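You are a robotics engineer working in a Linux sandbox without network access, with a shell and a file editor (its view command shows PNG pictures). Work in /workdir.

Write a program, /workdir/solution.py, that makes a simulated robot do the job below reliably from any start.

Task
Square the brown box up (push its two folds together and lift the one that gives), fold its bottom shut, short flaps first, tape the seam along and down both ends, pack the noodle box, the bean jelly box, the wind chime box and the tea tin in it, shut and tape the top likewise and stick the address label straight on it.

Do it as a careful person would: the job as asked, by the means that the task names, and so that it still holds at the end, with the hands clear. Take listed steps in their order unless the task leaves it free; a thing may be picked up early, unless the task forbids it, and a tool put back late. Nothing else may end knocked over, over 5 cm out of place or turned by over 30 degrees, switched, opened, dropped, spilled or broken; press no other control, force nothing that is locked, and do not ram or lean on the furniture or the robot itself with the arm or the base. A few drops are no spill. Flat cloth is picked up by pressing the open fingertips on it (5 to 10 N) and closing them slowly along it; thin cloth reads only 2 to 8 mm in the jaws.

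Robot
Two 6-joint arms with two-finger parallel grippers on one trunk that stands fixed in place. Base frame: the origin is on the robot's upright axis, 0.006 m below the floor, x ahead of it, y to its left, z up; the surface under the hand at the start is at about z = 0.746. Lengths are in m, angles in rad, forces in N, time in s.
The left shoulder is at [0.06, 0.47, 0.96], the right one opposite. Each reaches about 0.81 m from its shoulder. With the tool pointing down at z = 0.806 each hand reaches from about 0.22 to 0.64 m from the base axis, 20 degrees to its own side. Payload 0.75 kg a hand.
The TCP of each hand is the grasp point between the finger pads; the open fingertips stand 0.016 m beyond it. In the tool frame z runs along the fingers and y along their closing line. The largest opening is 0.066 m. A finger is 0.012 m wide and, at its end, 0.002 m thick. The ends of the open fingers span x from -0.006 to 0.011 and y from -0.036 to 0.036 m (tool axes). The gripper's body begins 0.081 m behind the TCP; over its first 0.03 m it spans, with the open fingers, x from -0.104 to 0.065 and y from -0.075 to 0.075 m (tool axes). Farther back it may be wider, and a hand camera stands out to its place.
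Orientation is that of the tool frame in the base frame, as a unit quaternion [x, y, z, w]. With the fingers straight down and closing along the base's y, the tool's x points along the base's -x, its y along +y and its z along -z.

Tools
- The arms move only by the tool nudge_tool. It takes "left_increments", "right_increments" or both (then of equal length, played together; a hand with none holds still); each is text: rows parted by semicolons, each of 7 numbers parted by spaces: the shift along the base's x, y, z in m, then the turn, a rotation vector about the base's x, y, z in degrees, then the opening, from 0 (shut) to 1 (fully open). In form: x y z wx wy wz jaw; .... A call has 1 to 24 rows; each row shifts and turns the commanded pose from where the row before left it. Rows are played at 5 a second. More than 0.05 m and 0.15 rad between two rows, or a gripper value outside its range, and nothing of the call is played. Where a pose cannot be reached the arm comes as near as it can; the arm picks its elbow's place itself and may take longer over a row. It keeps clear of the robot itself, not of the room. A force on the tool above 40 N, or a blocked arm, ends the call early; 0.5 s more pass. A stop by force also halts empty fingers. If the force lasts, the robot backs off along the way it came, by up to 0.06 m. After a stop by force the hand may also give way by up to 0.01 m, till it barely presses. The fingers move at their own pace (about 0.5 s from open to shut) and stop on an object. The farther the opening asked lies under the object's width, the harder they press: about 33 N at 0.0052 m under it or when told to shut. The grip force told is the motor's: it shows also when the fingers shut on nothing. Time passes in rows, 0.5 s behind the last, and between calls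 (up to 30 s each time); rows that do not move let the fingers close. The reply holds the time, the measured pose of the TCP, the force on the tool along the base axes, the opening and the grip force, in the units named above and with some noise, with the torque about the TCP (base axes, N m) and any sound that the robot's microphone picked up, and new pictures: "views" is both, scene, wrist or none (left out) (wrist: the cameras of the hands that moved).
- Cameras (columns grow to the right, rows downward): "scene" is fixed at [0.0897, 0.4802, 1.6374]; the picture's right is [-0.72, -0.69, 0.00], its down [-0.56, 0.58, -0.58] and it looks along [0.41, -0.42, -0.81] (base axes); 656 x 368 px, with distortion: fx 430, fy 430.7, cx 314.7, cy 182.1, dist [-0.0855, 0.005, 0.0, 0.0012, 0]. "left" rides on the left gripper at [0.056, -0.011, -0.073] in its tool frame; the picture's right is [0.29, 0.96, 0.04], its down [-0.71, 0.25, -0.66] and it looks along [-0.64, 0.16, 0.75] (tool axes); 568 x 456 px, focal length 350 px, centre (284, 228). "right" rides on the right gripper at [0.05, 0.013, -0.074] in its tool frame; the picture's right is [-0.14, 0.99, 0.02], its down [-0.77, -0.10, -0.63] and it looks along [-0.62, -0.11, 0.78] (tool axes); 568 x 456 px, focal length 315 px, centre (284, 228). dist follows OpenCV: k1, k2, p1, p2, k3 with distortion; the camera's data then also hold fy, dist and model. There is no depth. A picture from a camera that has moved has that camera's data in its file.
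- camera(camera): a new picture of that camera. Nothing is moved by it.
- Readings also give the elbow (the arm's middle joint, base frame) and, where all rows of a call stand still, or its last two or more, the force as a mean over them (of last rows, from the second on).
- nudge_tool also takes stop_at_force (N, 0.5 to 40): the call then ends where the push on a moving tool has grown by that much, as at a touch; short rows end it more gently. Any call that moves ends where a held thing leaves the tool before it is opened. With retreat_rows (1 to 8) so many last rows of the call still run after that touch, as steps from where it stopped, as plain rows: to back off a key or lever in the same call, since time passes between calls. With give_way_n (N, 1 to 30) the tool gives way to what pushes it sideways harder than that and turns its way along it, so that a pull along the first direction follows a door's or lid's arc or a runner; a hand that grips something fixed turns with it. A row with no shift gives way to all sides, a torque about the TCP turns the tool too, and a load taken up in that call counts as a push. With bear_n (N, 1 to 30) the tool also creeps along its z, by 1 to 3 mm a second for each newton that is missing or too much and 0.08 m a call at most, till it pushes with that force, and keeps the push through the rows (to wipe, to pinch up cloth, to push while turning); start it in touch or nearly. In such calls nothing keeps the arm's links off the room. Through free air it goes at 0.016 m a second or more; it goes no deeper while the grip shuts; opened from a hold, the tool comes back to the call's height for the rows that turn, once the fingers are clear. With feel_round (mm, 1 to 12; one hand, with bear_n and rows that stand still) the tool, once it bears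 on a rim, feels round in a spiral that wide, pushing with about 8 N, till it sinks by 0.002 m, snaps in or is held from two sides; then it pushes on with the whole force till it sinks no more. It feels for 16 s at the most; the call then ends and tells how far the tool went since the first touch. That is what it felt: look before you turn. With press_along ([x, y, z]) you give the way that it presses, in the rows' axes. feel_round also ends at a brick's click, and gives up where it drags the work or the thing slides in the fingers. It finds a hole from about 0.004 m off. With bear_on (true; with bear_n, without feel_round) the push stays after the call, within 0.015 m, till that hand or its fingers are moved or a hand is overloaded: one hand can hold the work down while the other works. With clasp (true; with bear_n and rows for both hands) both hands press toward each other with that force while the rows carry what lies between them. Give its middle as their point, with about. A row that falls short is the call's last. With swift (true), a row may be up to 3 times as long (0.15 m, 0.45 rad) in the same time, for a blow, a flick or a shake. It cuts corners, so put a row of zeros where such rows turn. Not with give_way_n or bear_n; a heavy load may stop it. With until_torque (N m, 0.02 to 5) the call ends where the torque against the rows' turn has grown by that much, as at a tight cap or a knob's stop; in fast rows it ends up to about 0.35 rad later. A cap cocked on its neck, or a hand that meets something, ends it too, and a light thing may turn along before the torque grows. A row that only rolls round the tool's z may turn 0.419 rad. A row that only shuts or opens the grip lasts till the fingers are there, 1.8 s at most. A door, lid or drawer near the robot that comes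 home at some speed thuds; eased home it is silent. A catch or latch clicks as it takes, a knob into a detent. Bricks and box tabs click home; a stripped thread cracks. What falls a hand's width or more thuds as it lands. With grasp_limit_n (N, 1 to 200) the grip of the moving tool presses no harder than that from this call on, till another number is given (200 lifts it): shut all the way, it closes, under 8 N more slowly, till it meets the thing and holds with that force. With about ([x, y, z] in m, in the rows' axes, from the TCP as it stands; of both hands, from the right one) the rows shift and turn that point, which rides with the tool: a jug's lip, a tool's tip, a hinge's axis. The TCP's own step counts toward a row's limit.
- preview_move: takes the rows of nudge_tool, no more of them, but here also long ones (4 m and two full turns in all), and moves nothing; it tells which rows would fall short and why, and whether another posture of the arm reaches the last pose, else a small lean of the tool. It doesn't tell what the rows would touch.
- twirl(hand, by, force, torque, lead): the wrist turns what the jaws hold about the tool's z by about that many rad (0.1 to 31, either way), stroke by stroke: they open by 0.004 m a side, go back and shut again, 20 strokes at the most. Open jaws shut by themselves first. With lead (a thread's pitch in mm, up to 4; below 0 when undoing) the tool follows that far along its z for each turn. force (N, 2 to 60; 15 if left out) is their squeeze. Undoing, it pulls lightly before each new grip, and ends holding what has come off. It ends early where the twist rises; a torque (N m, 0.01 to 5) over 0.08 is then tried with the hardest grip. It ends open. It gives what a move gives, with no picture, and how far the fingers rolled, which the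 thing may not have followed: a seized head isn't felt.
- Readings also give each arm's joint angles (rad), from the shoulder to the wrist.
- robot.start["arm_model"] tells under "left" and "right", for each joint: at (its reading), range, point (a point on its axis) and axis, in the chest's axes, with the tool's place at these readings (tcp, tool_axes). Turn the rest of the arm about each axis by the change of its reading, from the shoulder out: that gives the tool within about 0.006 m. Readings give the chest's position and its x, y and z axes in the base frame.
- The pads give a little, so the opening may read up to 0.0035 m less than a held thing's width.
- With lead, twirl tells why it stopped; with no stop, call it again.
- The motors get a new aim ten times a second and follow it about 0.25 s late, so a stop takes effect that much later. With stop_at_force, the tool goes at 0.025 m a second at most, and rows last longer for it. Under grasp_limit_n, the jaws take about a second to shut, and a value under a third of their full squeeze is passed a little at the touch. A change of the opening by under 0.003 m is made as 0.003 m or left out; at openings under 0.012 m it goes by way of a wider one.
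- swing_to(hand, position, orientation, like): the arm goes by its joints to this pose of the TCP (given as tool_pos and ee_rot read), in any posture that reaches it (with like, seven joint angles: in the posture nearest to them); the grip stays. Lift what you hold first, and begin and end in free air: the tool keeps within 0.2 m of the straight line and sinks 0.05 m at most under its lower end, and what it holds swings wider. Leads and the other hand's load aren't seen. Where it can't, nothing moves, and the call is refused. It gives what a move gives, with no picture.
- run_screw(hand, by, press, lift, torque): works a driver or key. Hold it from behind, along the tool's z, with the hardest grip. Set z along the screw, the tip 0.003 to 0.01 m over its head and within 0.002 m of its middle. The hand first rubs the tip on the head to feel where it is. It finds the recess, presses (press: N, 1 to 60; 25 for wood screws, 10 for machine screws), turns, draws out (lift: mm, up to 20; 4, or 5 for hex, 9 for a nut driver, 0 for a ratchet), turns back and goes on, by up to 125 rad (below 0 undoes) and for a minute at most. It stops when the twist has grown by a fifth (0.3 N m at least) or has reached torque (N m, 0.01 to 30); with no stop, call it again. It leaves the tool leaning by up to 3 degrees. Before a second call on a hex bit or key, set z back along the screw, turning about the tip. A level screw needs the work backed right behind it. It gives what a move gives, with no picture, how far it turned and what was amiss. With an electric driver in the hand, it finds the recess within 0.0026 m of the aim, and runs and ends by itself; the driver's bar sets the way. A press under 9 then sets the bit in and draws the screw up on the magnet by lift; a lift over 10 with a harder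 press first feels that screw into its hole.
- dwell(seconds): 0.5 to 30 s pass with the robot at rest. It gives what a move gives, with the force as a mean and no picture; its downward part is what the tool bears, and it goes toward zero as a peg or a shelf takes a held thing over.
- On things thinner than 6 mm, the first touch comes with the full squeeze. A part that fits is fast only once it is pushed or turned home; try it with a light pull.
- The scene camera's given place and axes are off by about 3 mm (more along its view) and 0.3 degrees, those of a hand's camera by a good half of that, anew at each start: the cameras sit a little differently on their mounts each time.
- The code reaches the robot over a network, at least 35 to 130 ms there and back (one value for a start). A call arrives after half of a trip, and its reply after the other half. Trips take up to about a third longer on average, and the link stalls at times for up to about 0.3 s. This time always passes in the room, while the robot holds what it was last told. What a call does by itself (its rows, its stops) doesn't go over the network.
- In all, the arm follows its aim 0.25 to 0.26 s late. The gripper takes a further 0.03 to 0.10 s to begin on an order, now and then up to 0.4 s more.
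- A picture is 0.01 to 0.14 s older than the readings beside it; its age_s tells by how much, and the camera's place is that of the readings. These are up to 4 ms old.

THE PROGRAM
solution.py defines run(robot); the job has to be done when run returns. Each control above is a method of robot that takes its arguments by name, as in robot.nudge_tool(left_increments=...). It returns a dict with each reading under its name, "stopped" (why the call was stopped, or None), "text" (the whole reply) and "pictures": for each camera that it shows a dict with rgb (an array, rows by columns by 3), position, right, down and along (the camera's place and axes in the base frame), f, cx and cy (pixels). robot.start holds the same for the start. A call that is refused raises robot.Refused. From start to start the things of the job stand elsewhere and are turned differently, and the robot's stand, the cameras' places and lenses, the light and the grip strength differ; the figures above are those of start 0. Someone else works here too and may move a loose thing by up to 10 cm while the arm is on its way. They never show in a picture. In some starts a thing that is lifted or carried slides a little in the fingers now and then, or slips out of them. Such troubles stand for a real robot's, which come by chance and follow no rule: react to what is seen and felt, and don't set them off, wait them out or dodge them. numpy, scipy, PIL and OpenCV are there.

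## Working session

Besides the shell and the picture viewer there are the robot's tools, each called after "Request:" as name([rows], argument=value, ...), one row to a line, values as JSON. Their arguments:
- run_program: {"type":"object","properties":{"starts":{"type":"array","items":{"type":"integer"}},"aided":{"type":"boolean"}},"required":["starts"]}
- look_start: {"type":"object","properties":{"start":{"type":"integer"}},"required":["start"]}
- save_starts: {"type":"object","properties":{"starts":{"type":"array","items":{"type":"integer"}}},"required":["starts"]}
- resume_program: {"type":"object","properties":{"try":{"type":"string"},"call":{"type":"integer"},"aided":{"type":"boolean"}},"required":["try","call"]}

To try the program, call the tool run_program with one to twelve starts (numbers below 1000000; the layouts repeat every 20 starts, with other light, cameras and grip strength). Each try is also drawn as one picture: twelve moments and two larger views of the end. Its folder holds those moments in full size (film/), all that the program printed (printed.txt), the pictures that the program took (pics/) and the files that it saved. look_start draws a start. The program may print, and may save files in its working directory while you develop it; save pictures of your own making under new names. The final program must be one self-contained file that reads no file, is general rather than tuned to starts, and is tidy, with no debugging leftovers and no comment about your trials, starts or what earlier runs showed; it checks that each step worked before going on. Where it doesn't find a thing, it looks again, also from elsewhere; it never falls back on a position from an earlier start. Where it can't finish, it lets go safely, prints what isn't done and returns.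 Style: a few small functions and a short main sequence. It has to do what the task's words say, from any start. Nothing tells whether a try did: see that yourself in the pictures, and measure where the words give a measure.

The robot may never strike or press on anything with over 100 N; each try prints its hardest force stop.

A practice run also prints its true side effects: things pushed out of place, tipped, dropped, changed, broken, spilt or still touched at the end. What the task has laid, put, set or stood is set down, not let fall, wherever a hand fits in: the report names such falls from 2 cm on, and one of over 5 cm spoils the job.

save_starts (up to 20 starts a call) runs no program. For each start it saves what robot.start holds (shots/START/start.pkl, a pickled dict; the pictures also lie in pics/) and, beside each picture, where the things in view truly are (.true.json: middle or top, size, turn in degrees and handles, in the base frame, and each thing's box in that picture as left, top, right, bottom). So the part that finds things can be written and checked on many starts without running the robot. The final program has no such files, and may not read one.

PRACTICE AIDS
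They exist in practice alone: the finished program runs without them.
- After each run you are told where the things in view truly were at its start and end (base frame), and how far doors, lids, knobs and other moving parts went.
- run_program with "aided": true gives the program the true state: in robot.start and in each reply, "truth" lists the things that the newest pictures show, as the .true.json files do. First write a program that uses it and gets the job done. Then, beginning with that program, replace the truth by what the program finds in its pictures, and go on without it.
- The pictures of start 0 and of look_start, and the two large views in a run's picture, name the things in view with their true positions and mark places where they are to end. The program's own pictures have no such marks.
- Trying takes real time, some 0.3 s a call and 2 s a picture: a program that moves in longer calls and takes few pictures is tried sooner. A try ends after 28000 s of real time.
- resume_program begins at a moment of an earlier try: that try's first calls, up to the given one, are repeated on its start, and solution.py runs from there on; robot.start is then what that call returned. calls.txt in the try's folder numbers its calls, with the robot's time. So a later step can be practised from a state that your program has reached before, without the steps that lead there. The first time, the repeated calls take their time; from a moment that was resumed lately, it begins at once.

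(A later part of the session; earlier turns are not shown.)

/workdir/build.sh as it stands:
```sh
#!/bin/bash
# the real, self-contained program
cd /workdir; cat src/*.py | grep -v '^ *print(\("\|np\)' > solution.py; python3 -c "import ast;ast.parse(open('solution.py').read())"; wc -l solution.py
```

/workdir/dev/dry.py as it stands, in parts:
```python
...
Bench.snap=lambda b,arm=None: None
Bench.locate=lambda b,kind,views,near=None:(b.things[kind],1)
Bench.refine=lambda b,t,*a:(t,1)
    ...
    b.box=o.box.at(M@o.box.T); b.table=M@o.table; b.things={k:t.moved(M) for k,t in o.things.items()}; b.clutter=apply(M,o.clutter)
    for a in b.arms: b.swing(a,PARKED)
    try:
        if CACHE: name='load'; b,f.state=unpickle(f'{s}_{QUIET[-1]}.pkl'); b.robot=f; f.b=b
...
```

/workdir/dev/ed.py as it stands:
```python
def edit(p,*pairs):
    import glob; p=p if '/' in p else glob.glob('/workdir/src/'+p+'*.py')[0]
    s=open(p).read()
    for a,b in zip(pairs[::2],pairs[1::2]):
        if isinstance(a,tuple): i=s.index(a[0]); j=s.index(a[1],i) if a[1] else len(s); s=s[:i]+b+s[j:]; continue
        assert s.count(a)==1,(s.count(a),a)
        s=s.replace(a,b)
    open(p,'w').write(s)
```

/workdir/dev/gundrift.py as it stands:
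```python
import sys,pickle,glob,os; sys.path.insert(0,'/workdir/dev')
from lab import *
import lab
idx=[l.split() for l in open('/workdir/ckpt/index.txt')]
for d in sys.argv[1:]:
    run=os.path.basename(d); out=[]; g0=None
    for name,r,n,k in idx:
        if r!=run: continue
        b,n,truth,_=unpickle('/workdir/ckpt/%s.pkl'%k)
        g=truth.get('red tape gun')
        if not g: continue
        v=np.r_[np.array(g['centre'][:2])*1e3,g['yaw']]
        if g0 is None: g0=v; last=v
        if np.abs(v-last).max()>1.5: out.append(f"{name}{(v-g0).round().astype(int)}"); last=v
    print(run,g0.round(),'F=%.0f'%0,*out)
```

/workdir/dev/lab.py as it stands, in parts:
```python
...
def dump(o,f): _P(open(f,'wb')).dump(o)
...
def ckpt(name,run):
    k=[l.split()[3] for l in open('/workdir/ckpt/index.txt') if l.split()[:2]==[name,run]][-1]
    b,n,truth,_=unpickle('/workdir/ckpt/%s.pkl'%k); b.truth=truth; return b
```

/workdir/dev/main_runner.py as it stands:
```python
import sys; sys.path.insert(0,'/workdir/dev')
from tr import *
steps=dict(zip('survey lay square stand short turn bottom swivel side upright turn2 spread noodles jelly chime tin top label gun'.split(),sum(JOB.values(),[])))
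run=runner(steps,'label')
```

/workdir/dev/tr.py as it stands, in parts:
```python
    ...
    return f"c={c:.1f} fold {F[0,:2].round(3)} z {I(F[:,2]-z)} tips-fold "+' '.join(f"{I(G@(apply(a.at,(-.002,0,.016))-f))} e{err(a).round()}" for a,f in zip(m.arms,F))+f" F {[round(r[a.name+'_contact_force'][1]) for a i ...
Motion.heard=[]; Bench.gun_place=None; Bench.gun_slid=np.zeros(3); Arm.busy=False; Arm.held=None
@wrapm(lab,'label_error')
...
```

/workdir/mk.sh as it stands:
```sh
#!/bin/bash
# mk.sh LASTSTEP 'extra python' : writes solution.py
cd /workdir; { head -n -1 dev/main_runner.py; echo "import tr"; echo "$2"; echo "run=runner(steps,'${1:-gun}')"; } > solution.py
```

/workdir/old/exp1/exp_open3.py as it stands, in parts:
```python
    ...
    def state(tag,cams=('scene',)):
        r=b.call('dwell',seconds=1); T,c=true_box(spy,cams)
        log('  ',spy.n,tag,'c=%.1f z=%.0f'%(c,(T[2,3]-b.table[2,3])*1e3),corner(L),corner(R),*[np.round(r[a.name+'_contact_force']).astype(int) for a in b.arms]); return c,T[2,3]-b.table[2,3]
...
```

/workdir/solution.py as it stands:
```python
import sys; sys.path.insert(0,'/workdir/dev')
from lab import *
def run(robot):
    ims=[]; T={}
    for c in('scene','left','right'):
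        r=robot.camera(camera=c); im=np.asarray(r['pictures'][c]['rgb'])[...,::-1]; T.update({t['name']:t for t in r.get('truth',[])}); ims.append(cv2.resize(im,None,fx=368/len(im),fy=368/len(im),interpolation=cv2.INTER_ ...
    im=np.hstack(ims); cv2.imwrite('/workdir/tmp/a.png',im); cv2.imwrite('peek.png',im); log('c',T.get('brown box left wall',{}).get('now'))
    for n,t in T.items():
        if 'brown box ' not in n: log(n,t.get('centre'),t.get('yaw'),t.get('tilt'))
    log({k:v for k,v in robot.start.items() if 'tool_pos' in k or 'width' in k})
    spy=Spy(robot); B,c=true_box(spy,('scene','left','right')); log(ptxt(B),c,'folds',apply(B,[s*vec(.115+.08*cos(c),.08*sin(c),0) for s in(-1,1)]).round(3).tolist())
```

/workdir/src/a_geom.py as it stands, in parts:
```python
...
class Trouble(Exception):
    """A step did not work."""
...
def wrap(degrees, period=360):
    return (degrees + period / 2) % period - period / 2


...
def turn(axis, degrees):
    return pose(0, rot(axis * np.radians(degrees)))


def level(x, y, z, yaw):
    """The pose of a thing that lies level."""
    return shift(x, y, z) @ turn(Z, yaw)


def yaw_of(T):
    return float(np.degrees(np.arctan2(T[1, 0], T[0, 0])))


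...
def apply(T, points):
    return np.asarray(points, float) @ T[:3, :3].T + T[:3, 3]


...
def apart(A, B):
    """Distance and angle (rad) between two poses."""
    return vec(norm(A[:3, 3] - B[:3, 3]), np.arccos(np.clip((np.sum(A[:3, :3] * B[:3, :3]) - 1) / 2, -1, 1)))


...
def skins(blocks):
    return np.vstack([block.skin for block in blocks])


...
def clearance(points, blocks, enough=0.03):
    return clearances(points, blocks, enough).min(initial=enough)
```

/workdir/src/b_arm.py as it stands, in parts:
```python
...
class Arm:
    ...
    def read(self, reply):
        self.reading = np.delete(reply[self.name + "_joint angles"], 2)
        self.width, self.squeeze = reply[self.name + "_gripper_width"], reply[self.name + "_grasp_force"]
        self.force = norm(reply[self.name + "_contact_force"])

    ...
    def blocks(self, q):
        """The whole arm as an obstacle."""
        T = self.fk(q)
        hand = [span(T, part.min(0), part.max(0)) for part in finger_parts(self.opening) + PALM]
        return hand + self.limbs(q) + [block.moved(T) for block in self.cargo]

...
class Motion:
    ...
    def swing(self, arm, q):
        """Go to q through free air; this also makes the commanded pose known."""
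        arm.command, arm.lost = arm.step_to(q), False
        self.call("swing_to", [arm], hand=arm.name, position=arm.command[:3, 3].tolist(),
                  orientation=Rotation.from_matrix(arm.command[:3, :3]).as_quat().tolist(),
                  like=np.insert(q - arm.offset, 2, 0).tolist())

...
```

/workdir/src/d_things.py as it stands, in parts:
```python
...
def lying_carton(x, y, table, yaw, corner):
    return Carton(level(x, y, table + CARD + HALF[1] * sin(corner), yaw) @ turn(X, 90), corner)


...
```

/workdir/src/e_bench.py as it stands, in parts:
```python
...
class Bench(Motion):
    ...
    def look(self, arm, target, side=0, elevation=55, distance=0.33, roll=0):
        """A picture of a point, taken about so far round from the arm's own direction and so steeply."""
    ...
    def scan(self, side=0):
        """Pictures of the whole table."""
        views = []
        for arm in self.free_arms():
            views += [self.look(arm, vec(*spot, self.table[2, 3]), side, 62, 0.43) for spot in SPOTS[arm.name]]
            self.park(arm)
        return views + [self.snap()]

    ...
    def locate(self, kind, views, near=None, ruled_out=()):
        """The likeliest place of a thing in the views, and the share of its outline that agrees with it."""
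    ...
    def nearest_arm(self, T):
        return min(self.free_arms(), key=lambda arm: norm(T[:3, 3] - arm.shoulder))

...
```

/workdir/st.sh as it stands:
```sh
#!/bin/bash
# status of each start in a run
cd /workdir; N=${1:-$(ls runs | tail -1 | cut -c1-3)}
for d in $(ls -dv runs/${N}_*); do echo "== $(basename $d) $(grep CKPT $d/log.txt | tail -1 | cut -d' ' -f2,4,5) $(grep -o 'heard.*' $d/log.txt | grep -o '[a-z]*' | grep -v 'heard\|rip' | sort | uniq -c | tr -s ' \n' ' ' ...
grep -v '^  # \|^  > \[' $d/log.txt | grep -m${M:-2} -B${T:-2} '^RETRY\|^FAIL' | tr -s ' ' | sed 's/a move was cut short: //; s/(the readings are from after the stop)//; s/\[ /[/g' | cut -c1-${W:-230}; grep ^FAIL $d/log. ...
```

View /workdir/tmp/a.png

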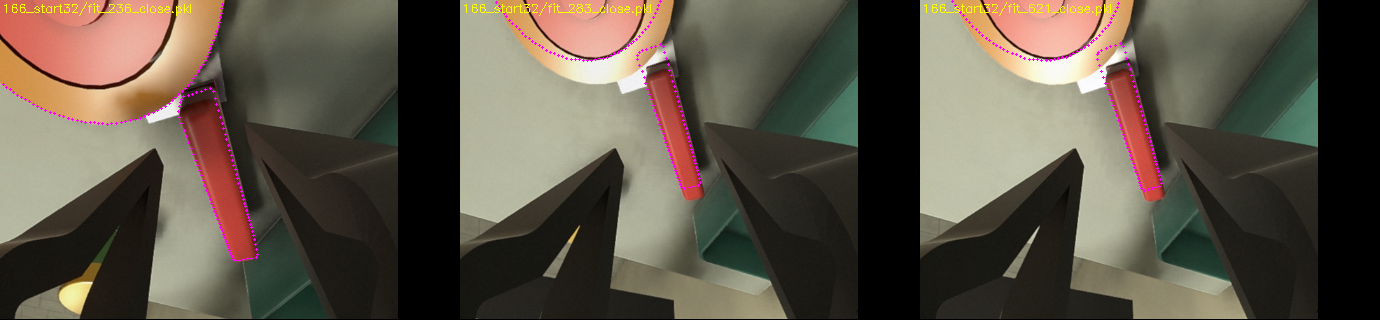

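```bash
cd /workdir/dev && python3 - <<'E'
from ed import edit
edit('e', ('''    def find(self, kind):''','''        raise Trouble(f"the {kind.name} is not to be found")'''),
'''    def examine(self, likely, sides=(-25, 25)):
        """Look closely at where a thing is likely to be, and tell whether it is seen near there."""
        views = [self.look(self.nearest_arm(likely.T), likely.T[:3, 3] + 0.03 * Z, side, 58, 0.3) for side in sides]
        found, share = self.locate(likely.kind, views, likely)
        if share > likely.kind.enough:
            self.things[likely.kind] = found
        return share > likely.kind.enough

    def find(self, kind):
        """Look for a thing from several sides: first where it was, then wherever else a scan shows it."""
        tried = []
        for side in (0, 20, -20):
            likely = self.locate(kind, self.scan(side), ruled_out=tried)[0] if tried else self.things[kind]
            if any(self.examine(likely, sides) for sides in ((-25, 25), (50, 0), (-50, 10))):
                return self.things[kind]
            tried.append(likely)
''')
edit('f', ('''    """With the hand still over it''','''

def slide_gun'''),
'''    """See how far the gun has come from where it lay before. Far from where it was put, someone else has moved it."""
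    put_at = bench.things[GUN]
    bench.examine(put_at)
    after = bench.things[GUN] if apart(bench.things[GUN].T, put_at.T)[0] < 0.04 else put_at
    bench.gun_home = inv(after.T) @ before.T @ bench.gun_home
''')
E
cd /workdir; grep -n -A24 "def examine" src/e_bench.py | tail -8; grep -n -A16 "def note_gun" src/f_hands.py; sed -i 's/Bench.gun_slid=np.zeros(3)/Bench.gun_home=BASE/' dev/tr.py; sed -i 's/Bench.locate=lambda b,kind,views,near=None:/Bench.locate=lambda b,kind,views,near=None,**k:/' dev/dry.py; ./mk.sh gun 'tr.VERBOSE=True'
```

```text
174-
175-    def free_arms(self):
176-        return [arm for arm in self.arms if not (arm.busy or arm.cargo)]
177-
178-    def nearest_arm(self, T):
179-        return min(self.free_arms(), key=lambda arm: norm(T[:3, 3] - arm.shoulder))
180-
181-    def find_box(self, corner=0.1, flaps=0.1):
168:def note_gun_moved(bench, before):
169-    """See how far the gun has come from where it lay before. Far from where it was put, someone else has moved it."""
170-    put_at = bench.things[GUN]
171-    bench.examine(put_at)
172-    after = bench.things[GUN] if apart(bench.things[GUN].T, put_at.T)[0] < 0.04 else put_at
173-    bench.gun_home = inv(after.T) @ before.T @ bench.gun_home
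174-
175-
176-def slide_gun(bench, moves):
177-    gun = bench.things[GUN]
178-    transfer(bench, GUN, *way_to_move(bench, gun, [move.dot for move in moves]))
179-    note_gun_moved(bench, gun)
180-
181-
182-def clear_gun(bench, points=np.zeros((1, 3))):
183-    """Slide the gun into reach, and just out of the way of a hand that is to pass through the points."""
184-    def drawback(step):
```

Request:
run_program(starts=[31,39,24,54,58], aided=true)

```text
start 31: the program ran to its end; ended at 1479 s after 770 calls; force stops 0; side effects: none; picture: runs/169_start31/film.png
truly, at the start (base frame, m): brown box middle [0.446, 0.055, 0.735], turned -97.0 degrees; noodle box middle [0.396, 0.216, 0.749], turned 85.0 degrees; brown box inside top [0.402, 0.06, 0.817], turned -97.0 degrees; bean jelly box middle [0.309, 0.321, 0.748], turned -92.0 degrees; wind chime box middle [0.358, 0.428, 0.759], turned 89.0 degrees; tea tin middle [0.348, -0.247, 0.768], turned -67.0 degrees; address label middle [0.504, 0.391, 0.808], turned -95.0 degrees; brown box back bottom flap middle [0.337, -0.093, 0.744], turned to 0.0 degrees (shut 90.0, open 0.0); brown box back wall middle [0.427, -0.104, 0.744], turned to 178.0 degrees (shut 90.0, open 0.0); label feeder middle [0.53, 0.388, 0.771], turned -95.0 degrees; brown box front bottom flap middle [0.356, 0.066, 0.735], turned to 0.0 degrees (shut 90.0, open 0.0); brown box back top flap middle [0.518, -0.115, 0.744], turned to 0.0 degrees (shut 90.0, open 0.0); brown box left bottom flap middle [0.363, 0.1, 0.742], turned to 0.0 degrees (shut 90.0, open 0.0); brown box left wall middle [0.45, 0.09, 0.742], turned to 2.0 degrees (shut 90.0, open 0.0); brown box front top flap middle [0.537, 0.044,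 0.735], turned to 0.0 degrees (shut 90.0, open 0.0); brown box left top flap middle [0.537, 0.08, 0.742], turned to 0.0 degrees (shut 90.0, open 0.0)
truly, at the end (base frame, m): brown box middle [0.471, 0.046, 0.785], turned -37.0 degrees; address label middle [0.397, -0.044, 0.838], turned -127.0 degrees; magazine bundle middle [0.453, 0.572, 0.752], turned -84.0 degrees; label feeder middle [0.53, 0.388, 0.771], turned -95.0 degrees
truly, parts that move: brown box back bottom flap turns from 90 (shut) to 0 (open) degrees: 0 at the start, 0 to 90.3 on the way, 90 at the end; brown box back wall turns from 90 (shut) to 0 (open) degrees: 178 at the start, 45 to 178 on the way, 87.9 at the end; brown box front bottom flap turns from 90 (shut) to 0 (open) degrees: 0 at the start, -0.6 to 90.3 on the way, 90 at the end; brown box back top flap turns from 90 (shut) to 0 (open) degrees: 0 at the start, -86.9 to 90.5 on the way, 90.2 at the end; brown box left bottom flap turns from 90 (shut) to 0 (open) degrees: 0 at the start, 0 to 149.9 on the way, 89.7 at the end; brown box left wall turns from 90 (shut) to 0 (open) degrees: 2 at the start, 2 to 135 on the way, 92.1 at the end; brown box front top flap turns from 90 (shut) to 0 (open) degrees: 0 at the start, -89.2 to 90.3 on the way, 90.2 at the end; brown box left top flap turns from 90 (shut) to 0 (open) degrees: 0 at the start, -63.4 to 99.3 on the way, 89.9 at the end

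start 39: the program ran to its end; ended at 1396 s after 716 calls; force stops 0; side effects: none; picture: runs/169_start39/film.png
truly, at the start (base frame, m): brown box middle [0.409, 0.058, 0.737], turned -84.0 degrees; noodle box middle [0.474, 0.418, 0.751], turned 100.0 degrees; brown box inside top [0.365, 0.054, 0.819], turned -84.0 degrees; bean jelly box middle [0.222, 0.46, 0.75], turned -173.0 degrees; wind chime box middle [0.298, 0.264, 0.762], turned -18.0 degrees; tea tin middle [0.319, -0.286, 0.77], turned -88.0 degrees; address label middle [0.536, 0.302, 0.81], turned -84.0 degrees; brown box front bottom flap middle [0.318, 0.049, 0.737], turned to 0.0 degrees (shut 90.0, open 0.0); brown box back bottom flap middle [0.334, -0.11, 0.746], turned to 0.0 degrees (shut 90.0, open 0.0); brown box left bottom flap middle [0.319, 0.085, 0.744], turned to 0.0 degrees (shut 90.0, open 0.0); brown box back wall middle [0.425, -0.101, 0.746], turned to 178.0 degrees (shut 90.0, open 0.0); brown box left wall middle [0.406, 0.093, 0.744], turned to 2.0 degrees (shut 90.0, open 0.0); brown box front top flap middle [0.5, 0.067, 0.737], turned to 0.0 degrees (shut 90.0, open 0.0); brown box back top flap middle [0.516, -0.092, 0.746], turned to 0.0 degrees (shut 90.0, open 0.0); brown box left top flap middle [0.493, 0.102, 0.744], turned to 0.0 degrees (shut 90.0, open 0.0); label feeder middle [0.562, 0.304, 0.773], turned -84.0 degrees
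truly, at the end (base frame, m): brown box middle [0.464, 0.044, 0.787], turned -37.0 degrees; address label middle [0.39, -0.046, 0.84], turned -127.0 degrees; magazine bundle middle [0.426, 0.566, 0.752], turned 96.0 degrees; red tape gun middle [0.484, -0.358, 0.764], turned 30.0 degrees
truly, parts that move: brown box front bottom flap turns from 90 (shut) to 0 (open) degrees: 0 at the start, -0.4 to 90.3 on the way, 90 at the end; brown box back bottom flap turns from 90 (shut) to 0 (open) degrees: 0 at the start, 0 to 90.3 on the way, 90.1 at the end; brown box left bottom flap turns from 90 (shut) to 0 (open) degrees: 0 at the start, 0 to 147.6 on the way, 89.7 at the end; brown box back wall turns from 90 (shut) to 0 (open) degrees: 178 at the start, 45 to 178 on the way, 87.9 at the end; brown box left wall turns from 90 (shut) to 0 (open) degrees: 2 at the start, 2 to 135 on the way, 92.1 at the end; brown box front top flap turns from 90 (shut) to 0 (open) degrees: 0 at the start, -88.2 to 90.3 on the way, 90.2 at the end; brown box back top flap turns from 90 (shut) to 0 (open) degrees: 0 at the start, -88.8 to 90.5 on the way, 90.2 at the end; brown box left top flap turns from 90 (shut) to 0 (open) degrees: 0 at the start, -64.2 to 101.4 on the way, 89.9 at the end

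start 24: the program ran to its end; ended at 1396 s after 729 calls; force stops 0; side effects: none; picture: runs/169_start24/film.png
truly, at the start (base frame, m): brown box middle [0.475, 0.079, 0.742], turned -94.0 degrees; noodle box middle [0.447, 0.241, 0.756], turned -88.0 degrees; brown box inside top [0.431, 0.082, 0.823], turned -94.0 degrees; bean jelly box middle [0.513, 0.395, 0.755], turned -31.0 degrees; wind chime box middle [0.371, 0.489, 0.767], turned 61.0 degrees; tea tin middle [0.325, -0.253, 0.775], turned -92.0 degrees; address label middle [0.641, 0.298, 0.815], turned -94.0 degrees; brown box back bottom flap middle [0.373, -0.074, 0.751], turned to 0.0 degrees (shut 90.0, open 0.0); brown box back wall middle [0.464, -0.081, 0.751], turned to 178.0 degrees (shut 90.0, open 0.0); brown box front bottom flap middle [0.384, 0.085, 0.742], turned to 0.0 degrees (shut 90.0, open 0.0); brown box left bottom flap middle [0.39, 0.12, 0.748], turned to 0.0 degrees (shut 90.0, open 0.0); brown box back top flap middle [0.555, -0.087, 0.751], turned to 0.0 degrees (shut 90.0, open 0.0); brown box left wall middle [0.477, 0.114, 0.748], turned to 2.0 degrees (shut 90.0, open 0.0); brown box front top flap middle [0.566, 0.073, 0.742], turned to 0.0 degrees (shut 90.0, open 0.0); brown box left top flap middle [0.565, 0.108, 0.748], turned to 0.0 degrees (shut 90.0, open 0.0); red tape gun middle [0.482, -0.352, 0.769], turned 36.0 degrees
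truly, at the end (base frame, m): brown box middle [0.464, 0.038, 0.792], turned -37.0 degrees; address label middle [0.392, -0.05, 0.845], turned -127.0 degrees; red tape gun middle [0.471, -0.361, 0.769], turned 34.0 degrees; magazine bundle middle [0.576, 0.577, 0.758], turned 86.0 degrees
truly, parts that move: brown box back bottom flap turns from 90 (shut) to 0 (open) degrees: 0 at the start, -0.1 to 90.3 on the way, 90 at the end; brown box back wall turns from 90 (shut) to 0 (open) degrees: 178 at the start, 45 to 178 on the way, 87.9 at the end; brown box front bottom flap turns from 90 (shut) to 0 (open) degrees: 0 at the start, -0.7 to 90.3 on the way, 90 at the end; brown box left bottom flap turns from 90 (shut) to 0 (open) degrees: 0 at the start, 0 to 147.8 on the way, 89.7 at the end; brown box back top flap turns from 90 (shut) to 0 (open) degrees: 0 at the start, -87.1 to 90.5 on the way, 90.2 at the end; brown box left wall turns from 90 (shut) to 0 (open) degrees: 2 at the start, 2 to 135 on the way, 92.1 at the end; brown box front top flap turns from 90 (shut) to 0 (open) degrees: 0 at the start, -90.4 to 90.3 on the way, 90.2 at the end; brown box left top flap turns from 90 (shut) to 0 (open) degrees: 0 at the start, -64.1 to 103 on the way, 89.9 at the end

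start 54: the program ran to its end; ended at 1502 s after 804 calls; force stops 0; side effects: none; picture: runs/169_start54/film.png
truly, at the start (base frame, m): brown box middle [0.49, 0.052, 0.737], turned -87.0 degrees; noodle box middle [0.544, 0.284, 0.751], turned 17.0 degrees; brown box inside top [0.445, 0.049, 0.818], turned -87.0 degrees; bean jelly box middle [0.428, 0.285, 0.75], turned -62.0 degrees; wind chime box middle [0.629, 0.416, 0.761], turned 140.0 degrees; tea tin middle [0.455, -0.286, 0.768], turned -91.0 degrees; address label middle [0.674, 0.254, 0.81], turned -100.0 degrees; brown box back bottom flap middle [0.408, -0.113, 0.746], turned to 0.0 degrees (shut 90.0, open 0.0); brown box front bottom flap middle [0.399, 0.047, 0.737], turned to 0.0 degrees (shut 90.0, open 0.0); brown box left bottom flap middle [0.4, 0.082, 0.743], turned to 0.0 degrees (shut 90.0, open 0.0); brown box back wall middle [0.499, -0.108, 0.746], turned to 178.0 degrees (shut 90.0, open 0.0); brown box left wall middle [0.488, 0.087, 0.743], turned to 2.0 degrees (shut 90.0, open 0.0); brown box back top flap middle [0.59, -0.103, 0.746], turned to 0.0 degrees (shut 90.0, open 0.0); brown box front top flap middle [0.581, 0.057, 0.737], turned to 0.0 degrees (shut 90.0, open 0.0); brown box left top flap middle [0.575, 0.092, 0.743], turned to 0.0 degrees (shut 90.0, open 0.0)
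truly, at the end (base frame, m): brown box middle [0.516, 0.041, 0.787], turned -38.0 degrees; address label middle [0.445, -0.048, 0.84], turned -129.0 degrees; magazine bundle middle [0.555, 0.552, 0.751], turned -82.0 degrees
truly, parts that move: brown box back bottom flap turns from 90 (shut) to 0 (open) degrees: 0 at the start, 0 to 90.3 on the way, 90 at the end; brown box front bottom flap turns from 90 (shut) to 0 (open) degrees: 0 at the start, -1.6 to 90.3 on the way, 90 at the end; brown box left bottom flap turns from 90 (shut) to 0 (open) degrees: 0 at the start, 0 to 147.2 on the way, 89.7 at the end; brown box back wall turns from 90 (shut) to 0 (open) degrees: 178 at the start, 45 to 178 on the way, 87.8 at the end; brown box left wall turns from 90 (shut) to 0 (open) degrees: 2 at the start, 2 to 135 on the way, 92.2 at the end; brown box back top flap turns from 90 (shut) to 0 (open) degrees: 0 at the start, -87 to 90.5 on the way, 90.2 at the end; brown box front top flap turns from 90 (shut) to 0 (open) degrees: 0 at the start, -90.5 to 90.3 on the way, 90.2 at the end; brown box left top flap turns from 90 (shut) to 0 (open) degrees: 0 at the start, -63.4 to 100.6 on the way, 89.9 at the end

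start 58: the program ran to its end; ended at 1360 s after 698 calls; force stops 0; side effects: none; picture: runs/169_start58/film.png
truly, at the start (base frame, m): noodle box middle [0.456, 0.201, 0.751], turned -101.0 degrees; brown box inside top [0.448, 0.04, 0.817], turned -91.0 degrees; bean jelly box middle [0.432, 0.292, 0.75], turned -82.0 degrees; wind chime box middle [0.36, -0.302, 0.763], turned 153.0 degrees; tea tin middle [0.499, 0.396, 0.769], turned -79.0 degrees; address label middle [0.646, 0.267, 0.809], turned -91.0 degrees; brown box back bottom flap middle [0.398, -0.119, 0.745], turned to 0.0 degrees (shut 90.0, open 0.0); brown box front bottom flap middle [0.401, 0.041, 0.736], turned to 0.0 degrees (shut 90.0, open 0.0); brown box right bottom flap middle [0.402, -0.154, 0.738], turned to -0.0 degrees (shut 90.0, open 0.0); brown box left bottom flap middle [0.405, 0.076, 0.742], turned to 0.0 degrees (shut 90.0, open 0.0); brown box back wall middle [0.49, -0.121, 0.745], turned to 178.0 degrees (shut 90.0, open 0.0); brown box right wall middle [0.489, -0.156, 0.738], turned to 2.0 degrees (shut 90.0, open 0.0); brown box left wall middle [0.493, 0.074, 0.742], turned to 2.0 degrees (shut 90.0, open 0.0); brown box back top flap middle [0.581, -0.122, 0.745], turned to 0.0 degrees (shut 90.0, open 0.0); brown box front top flap middle [0.584, 0.038, 0.736], turned to 0.0 degrees (shut 90.0, open 0.0); brown box right top flap middle [0.576, -0.157, 0.738], turned to -0.0 degrees (shut 90.0, open 0.0)
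truly, at the end (base frame, m): brown box middle [0.486, 0.036, 0.786], turned -38.0 degrees; address label middle [0.411, -0.058, 0.839], turned -128.0 degrees; red tape gun middle [0.533, -0.383, 0.763], turned 29.0 degrees
truly, parts that move: brown box back bottom flap turns from 90 (shut) to 0 (open) degrees: 0 at the start, 0 to 90.3 on the way, 90 at the end; brown box front bottom flap turns from 90 (shut) to 0 (open) degrees: 0 at the start, 0 to 90.3 on the way, 90 at the end; brown box right bottom flap turns from 90 (shut) to 0 (open) degrees: -0 at the start, -0 to 147.8 on the way, 89.7 at the end; brown box left bottom flap turns from 90 (shut) to 0 (open) degrees: 0 at the start, 0 to 147.7 on the way, 89.7 at the end; brown box back wall turns from 90 (shut) to 0 (open) degrees: 178 at the start, 45 to 178 on the way, 87.8 at the end; brown box right wall turns from 90 (shut) to 0 (open) degrees: 2 at the start, 2 to 135 on the way, 92.2 at the end; brown box left wall turns from 90 (shut) to 0 (open) degrees: 2 at the start, 2 to 135 on the way, 92.2 at the end; brown box back top flap turns from 90 (shut) to 0 (open) degrees: 0 at the start, -89.1 to 90.5 on the way, 90.2 at the end
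```

```bash
cd /workdir; T=2 M=2 ./st.sh 169; grep "gun home" runs/169_*/log.txt | sed 's/runs.169_//; s/.log.txt: *gun home//' | tr '\n' ';'; echo; python3 dev/gundrift.py runs/169_*; cp -r src old/src_169; ./build.sh; grep -n "print" solution.py; awk '{ if (length>140) c++ } END {print c, "long lines"}' solution.py; awk '{print length}' solution.py | sort -n | tail -1
```

```text
== 169_start24 gun 721 t=1382  2 snap  !2
== 169_start31 gun 762 t=1467  2 snap  !3
== 169_start39 gun 708 t=1382  2 snap  !0
== 169_start54 gun 796 t=1490  2 snap  !1
== 169_start58 gun 690 t=1346  2 snap  !1
start24 [-3.  2.] 0;start24 [15.  1.] 1;start24 [15.  3.] 1;start31 [-1. 74.] 1;start31 [-3. 74.] 1;start31 [-4. 74.] 1;start31 [-2. -0.] -0;start39 [-0. -3.] -5;start39 [-6. -3.] -6;start54 [ 64. -46.] 0;start54 [ 60. -49.] 0;start54 [ 53. -55.] 0;start54 [ 0. -0.] 0;start58 [-3.  1.] 1;start58 [-5. -1.] -4;
169_start24 [ 482. -352.   36.] F=0 bottom[3 0 0] side[-11  -9  -1]
169_start31 [ 539. -344.   54.] F=0 pushed[ 59 -44  -2] bottom[ 63 -43  -2] gun[ 4  2 -1]
169_start39 [ 482. -367.   24.] F=0 bottom[-2  4  5] top[2 9 6]
169_start54 [ 651. -325.   50.] F=0 bottom[-76 -15   0] top[-78  -6   0] gun[-2 -1 -1]
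169_start58 [ 529. -387.   25.] F=0 bottom[ 3  1 -1] top[4 4 4]
2270 solution.py
678:def printed(view):
694:    """The colour's patches together with what is printed on them."""
949:             yaws=range(0, 90, 5), marks=[(patch(0.054, 0.02), filled(CREAM)), (patch(0.024, 0.054), printed)], merged=False,
2270:        print(f"Stopped, because {trouble}. Not done: {', '.join(to_do) or 'nothing'}.")
3 long lines
144
```

```bash
cd /workdir && ./mk.sh gun 'tr.VERBOSE=True'; cat dev/dry_more.py; cat > dev/dist.py <<'E'
import sys; sys.path.insert(0,'/workdir/dev')
from data import *
S={int(l.split()[1].split('start')[1])%20:l.split()[1] for l in open('/workdir/ckpt/index.txt') if l.startswith('survey')}
for s in range(20):
    b=ckpt('survey',S[s]); M=inv(b.table)
    f=lambda T,p=180:'%3d %4d %3d|'%(*((M@T)[:2,3]*1e3),wrap(yaw_of(M@T),p))
    print('%2d %3d %3d|'%(s,b.table[0,3]*1e3,yaw_of(b.table)),f(b.box.T@turn(Y,90)),*[f(t.T,360 if k in(GUN,LABEL) else 180) for k,t in b.things.items()])
E
python3 dev/dist.py
```

```text
_hd=lab.hold_down
def hd(b,T):
    try: _hd(b,T)
    except Trouble as e:
        if 'level' not in str(e): raise
lab.hold_down=hd
lab.check_gun=lambda b,**k:None

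_play=Motion.play; NEAR={}
def play(m,paths,**k):
    if any(a.busy for a in m.arms) or len(paths)==2 or norm(m.left.aim[:3,3]-m.right.aim[:3,3])<.35:
        n=max(map(len,paths.values()))
        for i in range(0,n,2):
            ql,qr=(paths[a][min(i,len(paths[a])-1)] if a in paths else a.goal for a in m.arms)
            g=clearance(m.left.hand_points(m.left.fk(ql),m.left.opening),m.right.blocks(qr))
            if g<NEAR.get('g',.018): NEAR.update(g=g,at='>'.join(x.name+':%d'%x.lineno for x in traceback.extract_stack() if '/src/' in x.filename and 'b_arm' not in x.filename)+' %d/%d'%(i,n))
    _play(m,paths,**k)
    if NEAR: OUT.append('HANDS %.0f %s'%(NEAR['g']*1e3,NEAR['at'])); NEAR.clear()
if os.environ.get("HANDS"): Motion.play=play
if os.environ.get('NP'): Arm.pressing=lambda a,T,*k:T
lab.is_taped=lambda b:b.find_box()
if os.environ.get('TAB'):
    _ch=Arm.choose
    def ch(a,way_of,blocks,touched=(),br=(),**R):
        p=_ch(a,way_of,blocks,touched,br,**R); key=os.environ['TAB']
        if key in R and p.cost>float(os.environ.get('MIN',1)):
            for v in R[key]:
                q=_ch(a,way_of,blocks,touched,br,**{**R,key:[v]})
                if q.q is None: print(v,'inf'); continue
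                P=hand_skin(round(q.opening,3)); P=P[P[:,2]<-.03]
                print(v,'%.2f'%q.cost,tr.short(q.choice),'strain',np.round([min(map(a.strain,a.postures(T))) for T in q.way],1),'gap',[int(1e3*clearance(a.hand_points(T,q.opening),blocks)) for T in q.way],'touch',[int(1e3*clearance(apply(T,P),touched)) for T in q.way])
        return p
    Arm.choose=ch
lab.label_error=lambda b,place,slope:(b.look(b.right,place[:3,3],15,60,.3),BASE)[1]

_ft=lab.find_tube
lab.find_tube=lambda b,g,c:_ft(b,g,{85:88}.get(c,c))
_ap=lab.apart
def ap(A,B):
    r=_ap(A,B)
    if sys._getframe(1).f_code.co_name=='length': return vec(.39 if 'first_length' in sys._getframe(2).f_locals else .4,0)
    return r
lab.feel_table=lambda b,a:b.table[2,3]
lab.apart=ap
_rt=lab.run_tape
def cg(b,from_left=False):
    if from_left: raise tr.Done
lab.check_gun=cg
def rt(b):
    with suppress(tr.Done): _rt(b)
    b.swing(b.right,held_out(b.right.goal,-.6)); lab.hold_beside_seam(b)
lab.run_tape=rt
tr.save=lambda b,n:None
if os.environ.get('WHERE'):
    _re=Bench.reach
    def re_(b,arm,plan):
        if plan.cost>.7 and plan.q is not None:
            P=np.array([arm.hand_points(T,plan.opening) for T in plan.way]); best=min(((k.gaps(np.vstack(P)).min(),k.gaps(np.vstack(P)).argmin(),t) for t in b.things.values() for k in t.blocks()),key=lambda v:v[0])
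            i,j=np.unravel_index(best[1],P.shape[:2]); OUT.append(f"{best[2].kind.name[:7]} at {apply(inv(best[2].T),P[i,j]).round(3)} tool {apply(inv(plan.way[i]),P[i,j]).round(3)} spot {b.work_spot.round(3)}")
        _re(b,arm,plan)
    Bench.reach=re_
lab.check_pinch=lambda arms:None
 0 263  -1| 185    1   0| 149  258   0| 215  340   1| 180  423  42|  66 -230  -2| 223 -329   6| 336  310 -90|
 1 314   5| 185  -63   0| 203  304  71| 132  183 -27|  76  445  65|  90 -299  -4| 214 -406  42| 335  246 -90|
 2 262  -7| 198  -37 -14| 143  207   0|  80  333 -55| 330  400  56|  51 -231   5| 286 -380 -22| 314  253 -94|
 3 318  -5| 146  -73   0| 134  167  -6| 116  288  78|  85 -306   9| 241  345   4| 285 -346  35| 306  209 -102|
 4 286  -5| 185   36   0| 143  276   6| 197  435  62|  49  518  65|  61 -225   9| 225 -311  40| 332  348 -89|
 5 235  -3| 167  -79  23| 205  303  87| 110  165   7|  63  331  66|  62 -326   1| 283 -339  52| 312  279 -116|
 6 219  -2| 174  -96  23| 159  179  -9| 127  279  -1| 254  337  30|  78 -342  -4| 297 -456  24| 342  194 -98|
 7 219  -2| 186  -64   0| 127  205  21| 253  367  16|  57  449  23|  61 -329   6| 227 -400  -1| 335  246 -89|
 8 315  -1| 133  -41  -7| 145  237  -8|  91  369   4| 233  345 -14| 199 -295   1| 268 -396  17| 328  303 -92|
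 9 302   5| 150  -51 -18| 150  198  -7|  92  329 -86| 198  347  39| 131 -299  -6| 247 -402  36| 317  279 -87|
10 298  -5| 141  -46  11| 173  265 -12| 224  363  75|  97  359  69|  63 -297   1| 184 -358  13| 332  296 -94|
11 251   5| 177  -69 -12| 161  174 -11|  85  287  -7| 144  389  82|  68 -280   0| 247 -395  48| 285  337 -101|
12 266  -6| 205  -62  18| 148  235  15| 341  328  67| 228  366  77|  54 -249   5| 287 -386  40| 356  166 -69|
13 259   1| 193  -60  -7| 157  194   0| 113  318   9| 146  404   1|  48 -295  -5| 233 -379 -20| 335  249 -75|
14 363   4| 130  -67  -1| 203  240 -77|  89  250  23| 297  364  45|  72 -321  -6| 264 -374  46| 330  200 -104|
15 219   1| 186   18   0| 108  405  64| 149  268  -3| 289  433  16|  78 -215  -3| 224 -314  33| 335  329 -89|
16 327   1| 143 -106 -10| 187  212  -7|  85  308  58| 233  314  49|  47 -339  -2| 259 -350 -20| 381  196 -74|
17 270  -5| 121   81  12| 279  387  11| 360  138   8|  77  399  33| 140 -181   6| 305 -407  33| 326  262 -91|
18 303  -1| 185  -31   0| 146  209  -9| 119  299   9|  59 -297  64| 184  404  -1| 232 -376  26| 335  278 -89|
19 235   5| 183  -63   0| 282  369   4|  35  435 -88|  92  232  66|  59 -317  -8| 213 -413  18| 332  246 -90|
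```

```bash
cd /workdir && cat >> dev/dry_more.py <<'E'
def made_up(b,seed):
    g=np.random.default_rng(seed); U=g.uniform; T=b.table; C=b.clutter[np.abs(apply(inv(T),b.clutter)[:,1])>.43]; C=C[np.abs(apply(inv(T),C)[:,0]-.23)<.2]
    def ok(bl,others):
        P=skins(bl); Q=apply(inv(T),P)
        return Q[:,0].min()>.004 and Q[:,0].max()<.47 and clearance(P,others)>.012 and clearance(C,[k._replace(size=k.size+Z) for k in bl])>0
    while True:
        W=T@level(U(.13,.205),U(-.11,.04) if U()<.85 else U(0,.09),0,U(-20,24)-90); box=lying_carton(*W[:3,3],yaw_of(W),2); things={}
        if not ok(box.blocks(),[]): continue
        by=(inv(T)@W)[1,3]; left=lambda:(U(.03,.36),U(.13,.52),U(0,180)); right=lambda:(U(.045,.09) if U()<.75 else U(.09,.2),U(-.345,-.18),U(0,180)); swap=U()<.15
        for k,gen in((GUN,lambda:(U(.18,.31),U(-.46,-.31),U(-25,54))),(LABEL,lambda:(U(.285,.38),U(.165,.35),U(-116,-69))),(NOODLES,(lambda:(U(.12,.19),by+U(.22,.32),U(-15,20))) if U()<.7 else left),
                     (JELLY,left),(CHIME,right if swap else left),(TIN,left if swap else right)):
            for _ in range(60):
                x,y,w=gen(); t=b.things[k]._replace(T=T@level(x,y,0,w))
                if ok(t.blocks(),[k._replace(size=k.size+(Z if abs(k.T[2,2])>.9 else 0)) for k in box.blocks()+[k for o in things.values() for k in o.blocks()]]): things[k]=t; break
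            else: break
        else: break
    b.box=box; b.things={k:things[k] for k in b.things}; b.clutter=np.vstack([C,b.clutter[np.abs(apply(inv(T),b.clutter)[:,0]-.235)>.245]])
E
python3 - <<'E'
s=open('/workdir/dev/dry.py').read()
s=s.replace("    for a in b.arms: b.swing(a,PARKED)\n","    if s>=100: made_up(b,s); b.robot=None; dump((b,{k:v for k,v in f.state.items() if k!='pictures'}),f'{s}_survey.pkl'); b.robot=f\n    for a in b.arms: b.swing(a,PARKED)\n")
open('/workdir/dev/dry.py','w').write(s)
E
cp solution.py tmp/solution_dev.py; export OMP_NUM_THREADS=1 OPENBLAS_NUM_THREADS=1; (nohup nice python3 dev/dry.py lay:gun $(seq 100 159) > tmp/d100.txt 2>&1 &); sleep 100; cat tmp/d100.txt | cut -c1-300; cat dev/plot.py
```

```text
100 t=990 cpu=59 edge 0.31 | [square] | gun home [19. 29.] -0 | [bottom] | gun home [53. 18.] -0 | gun home [53. 18.] -0 | [chime] | plan left 0.83 open=0.066 spin=0 pitc=10 roll=0 alon=0  (card 8@4 strain 0.88@3/5 d=0.566 q=[ 0.9  0.9  0.9 -0.2  1.3  1.9]; gap 22@4) | [top] | gun home [53. 18.] -0 
import sys; sys.path.insert(0,'/workdir/dev')
from tr import *
def plot(b,extra=()):
    im=np.full((560,360,3),255,np.uint8); px=lambda P:np.int32(np.c_[(np.asarray(P)[:,0]-.1)*420,(.66-np.asarray(P)[:,1])*420])
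    for p in px(b.clutter): cv2.circle(im,p,1,(170,170,170))
    for B,c in [(k,(0,120,200)) for k in b.carton()]+[(k,(200,0,0)) for k in b.loose()]+[(k,(0,160,0)) for k in opened_box(b).blocks()]+[(b.top(),(0,0,0))]+[(k,(0,0,255)) for k in extra]:
        cv2.polylines(im,[cv2.convexHull(px(B.corners))],True,c)
    for a in b.arms: cv2.circle(im,px([a.shoulder])[0],int(.5*420),(255,0,255))
    return im
if __name__=='__main__':
    ims=[plot(unpickle(f'/workdir/tmp/dry/{n}.pkl')[0]) for n in sys.argv[1:]]
    cv2.imwrite('/workdir/tmp/a.png',np.hstack(ims))
```

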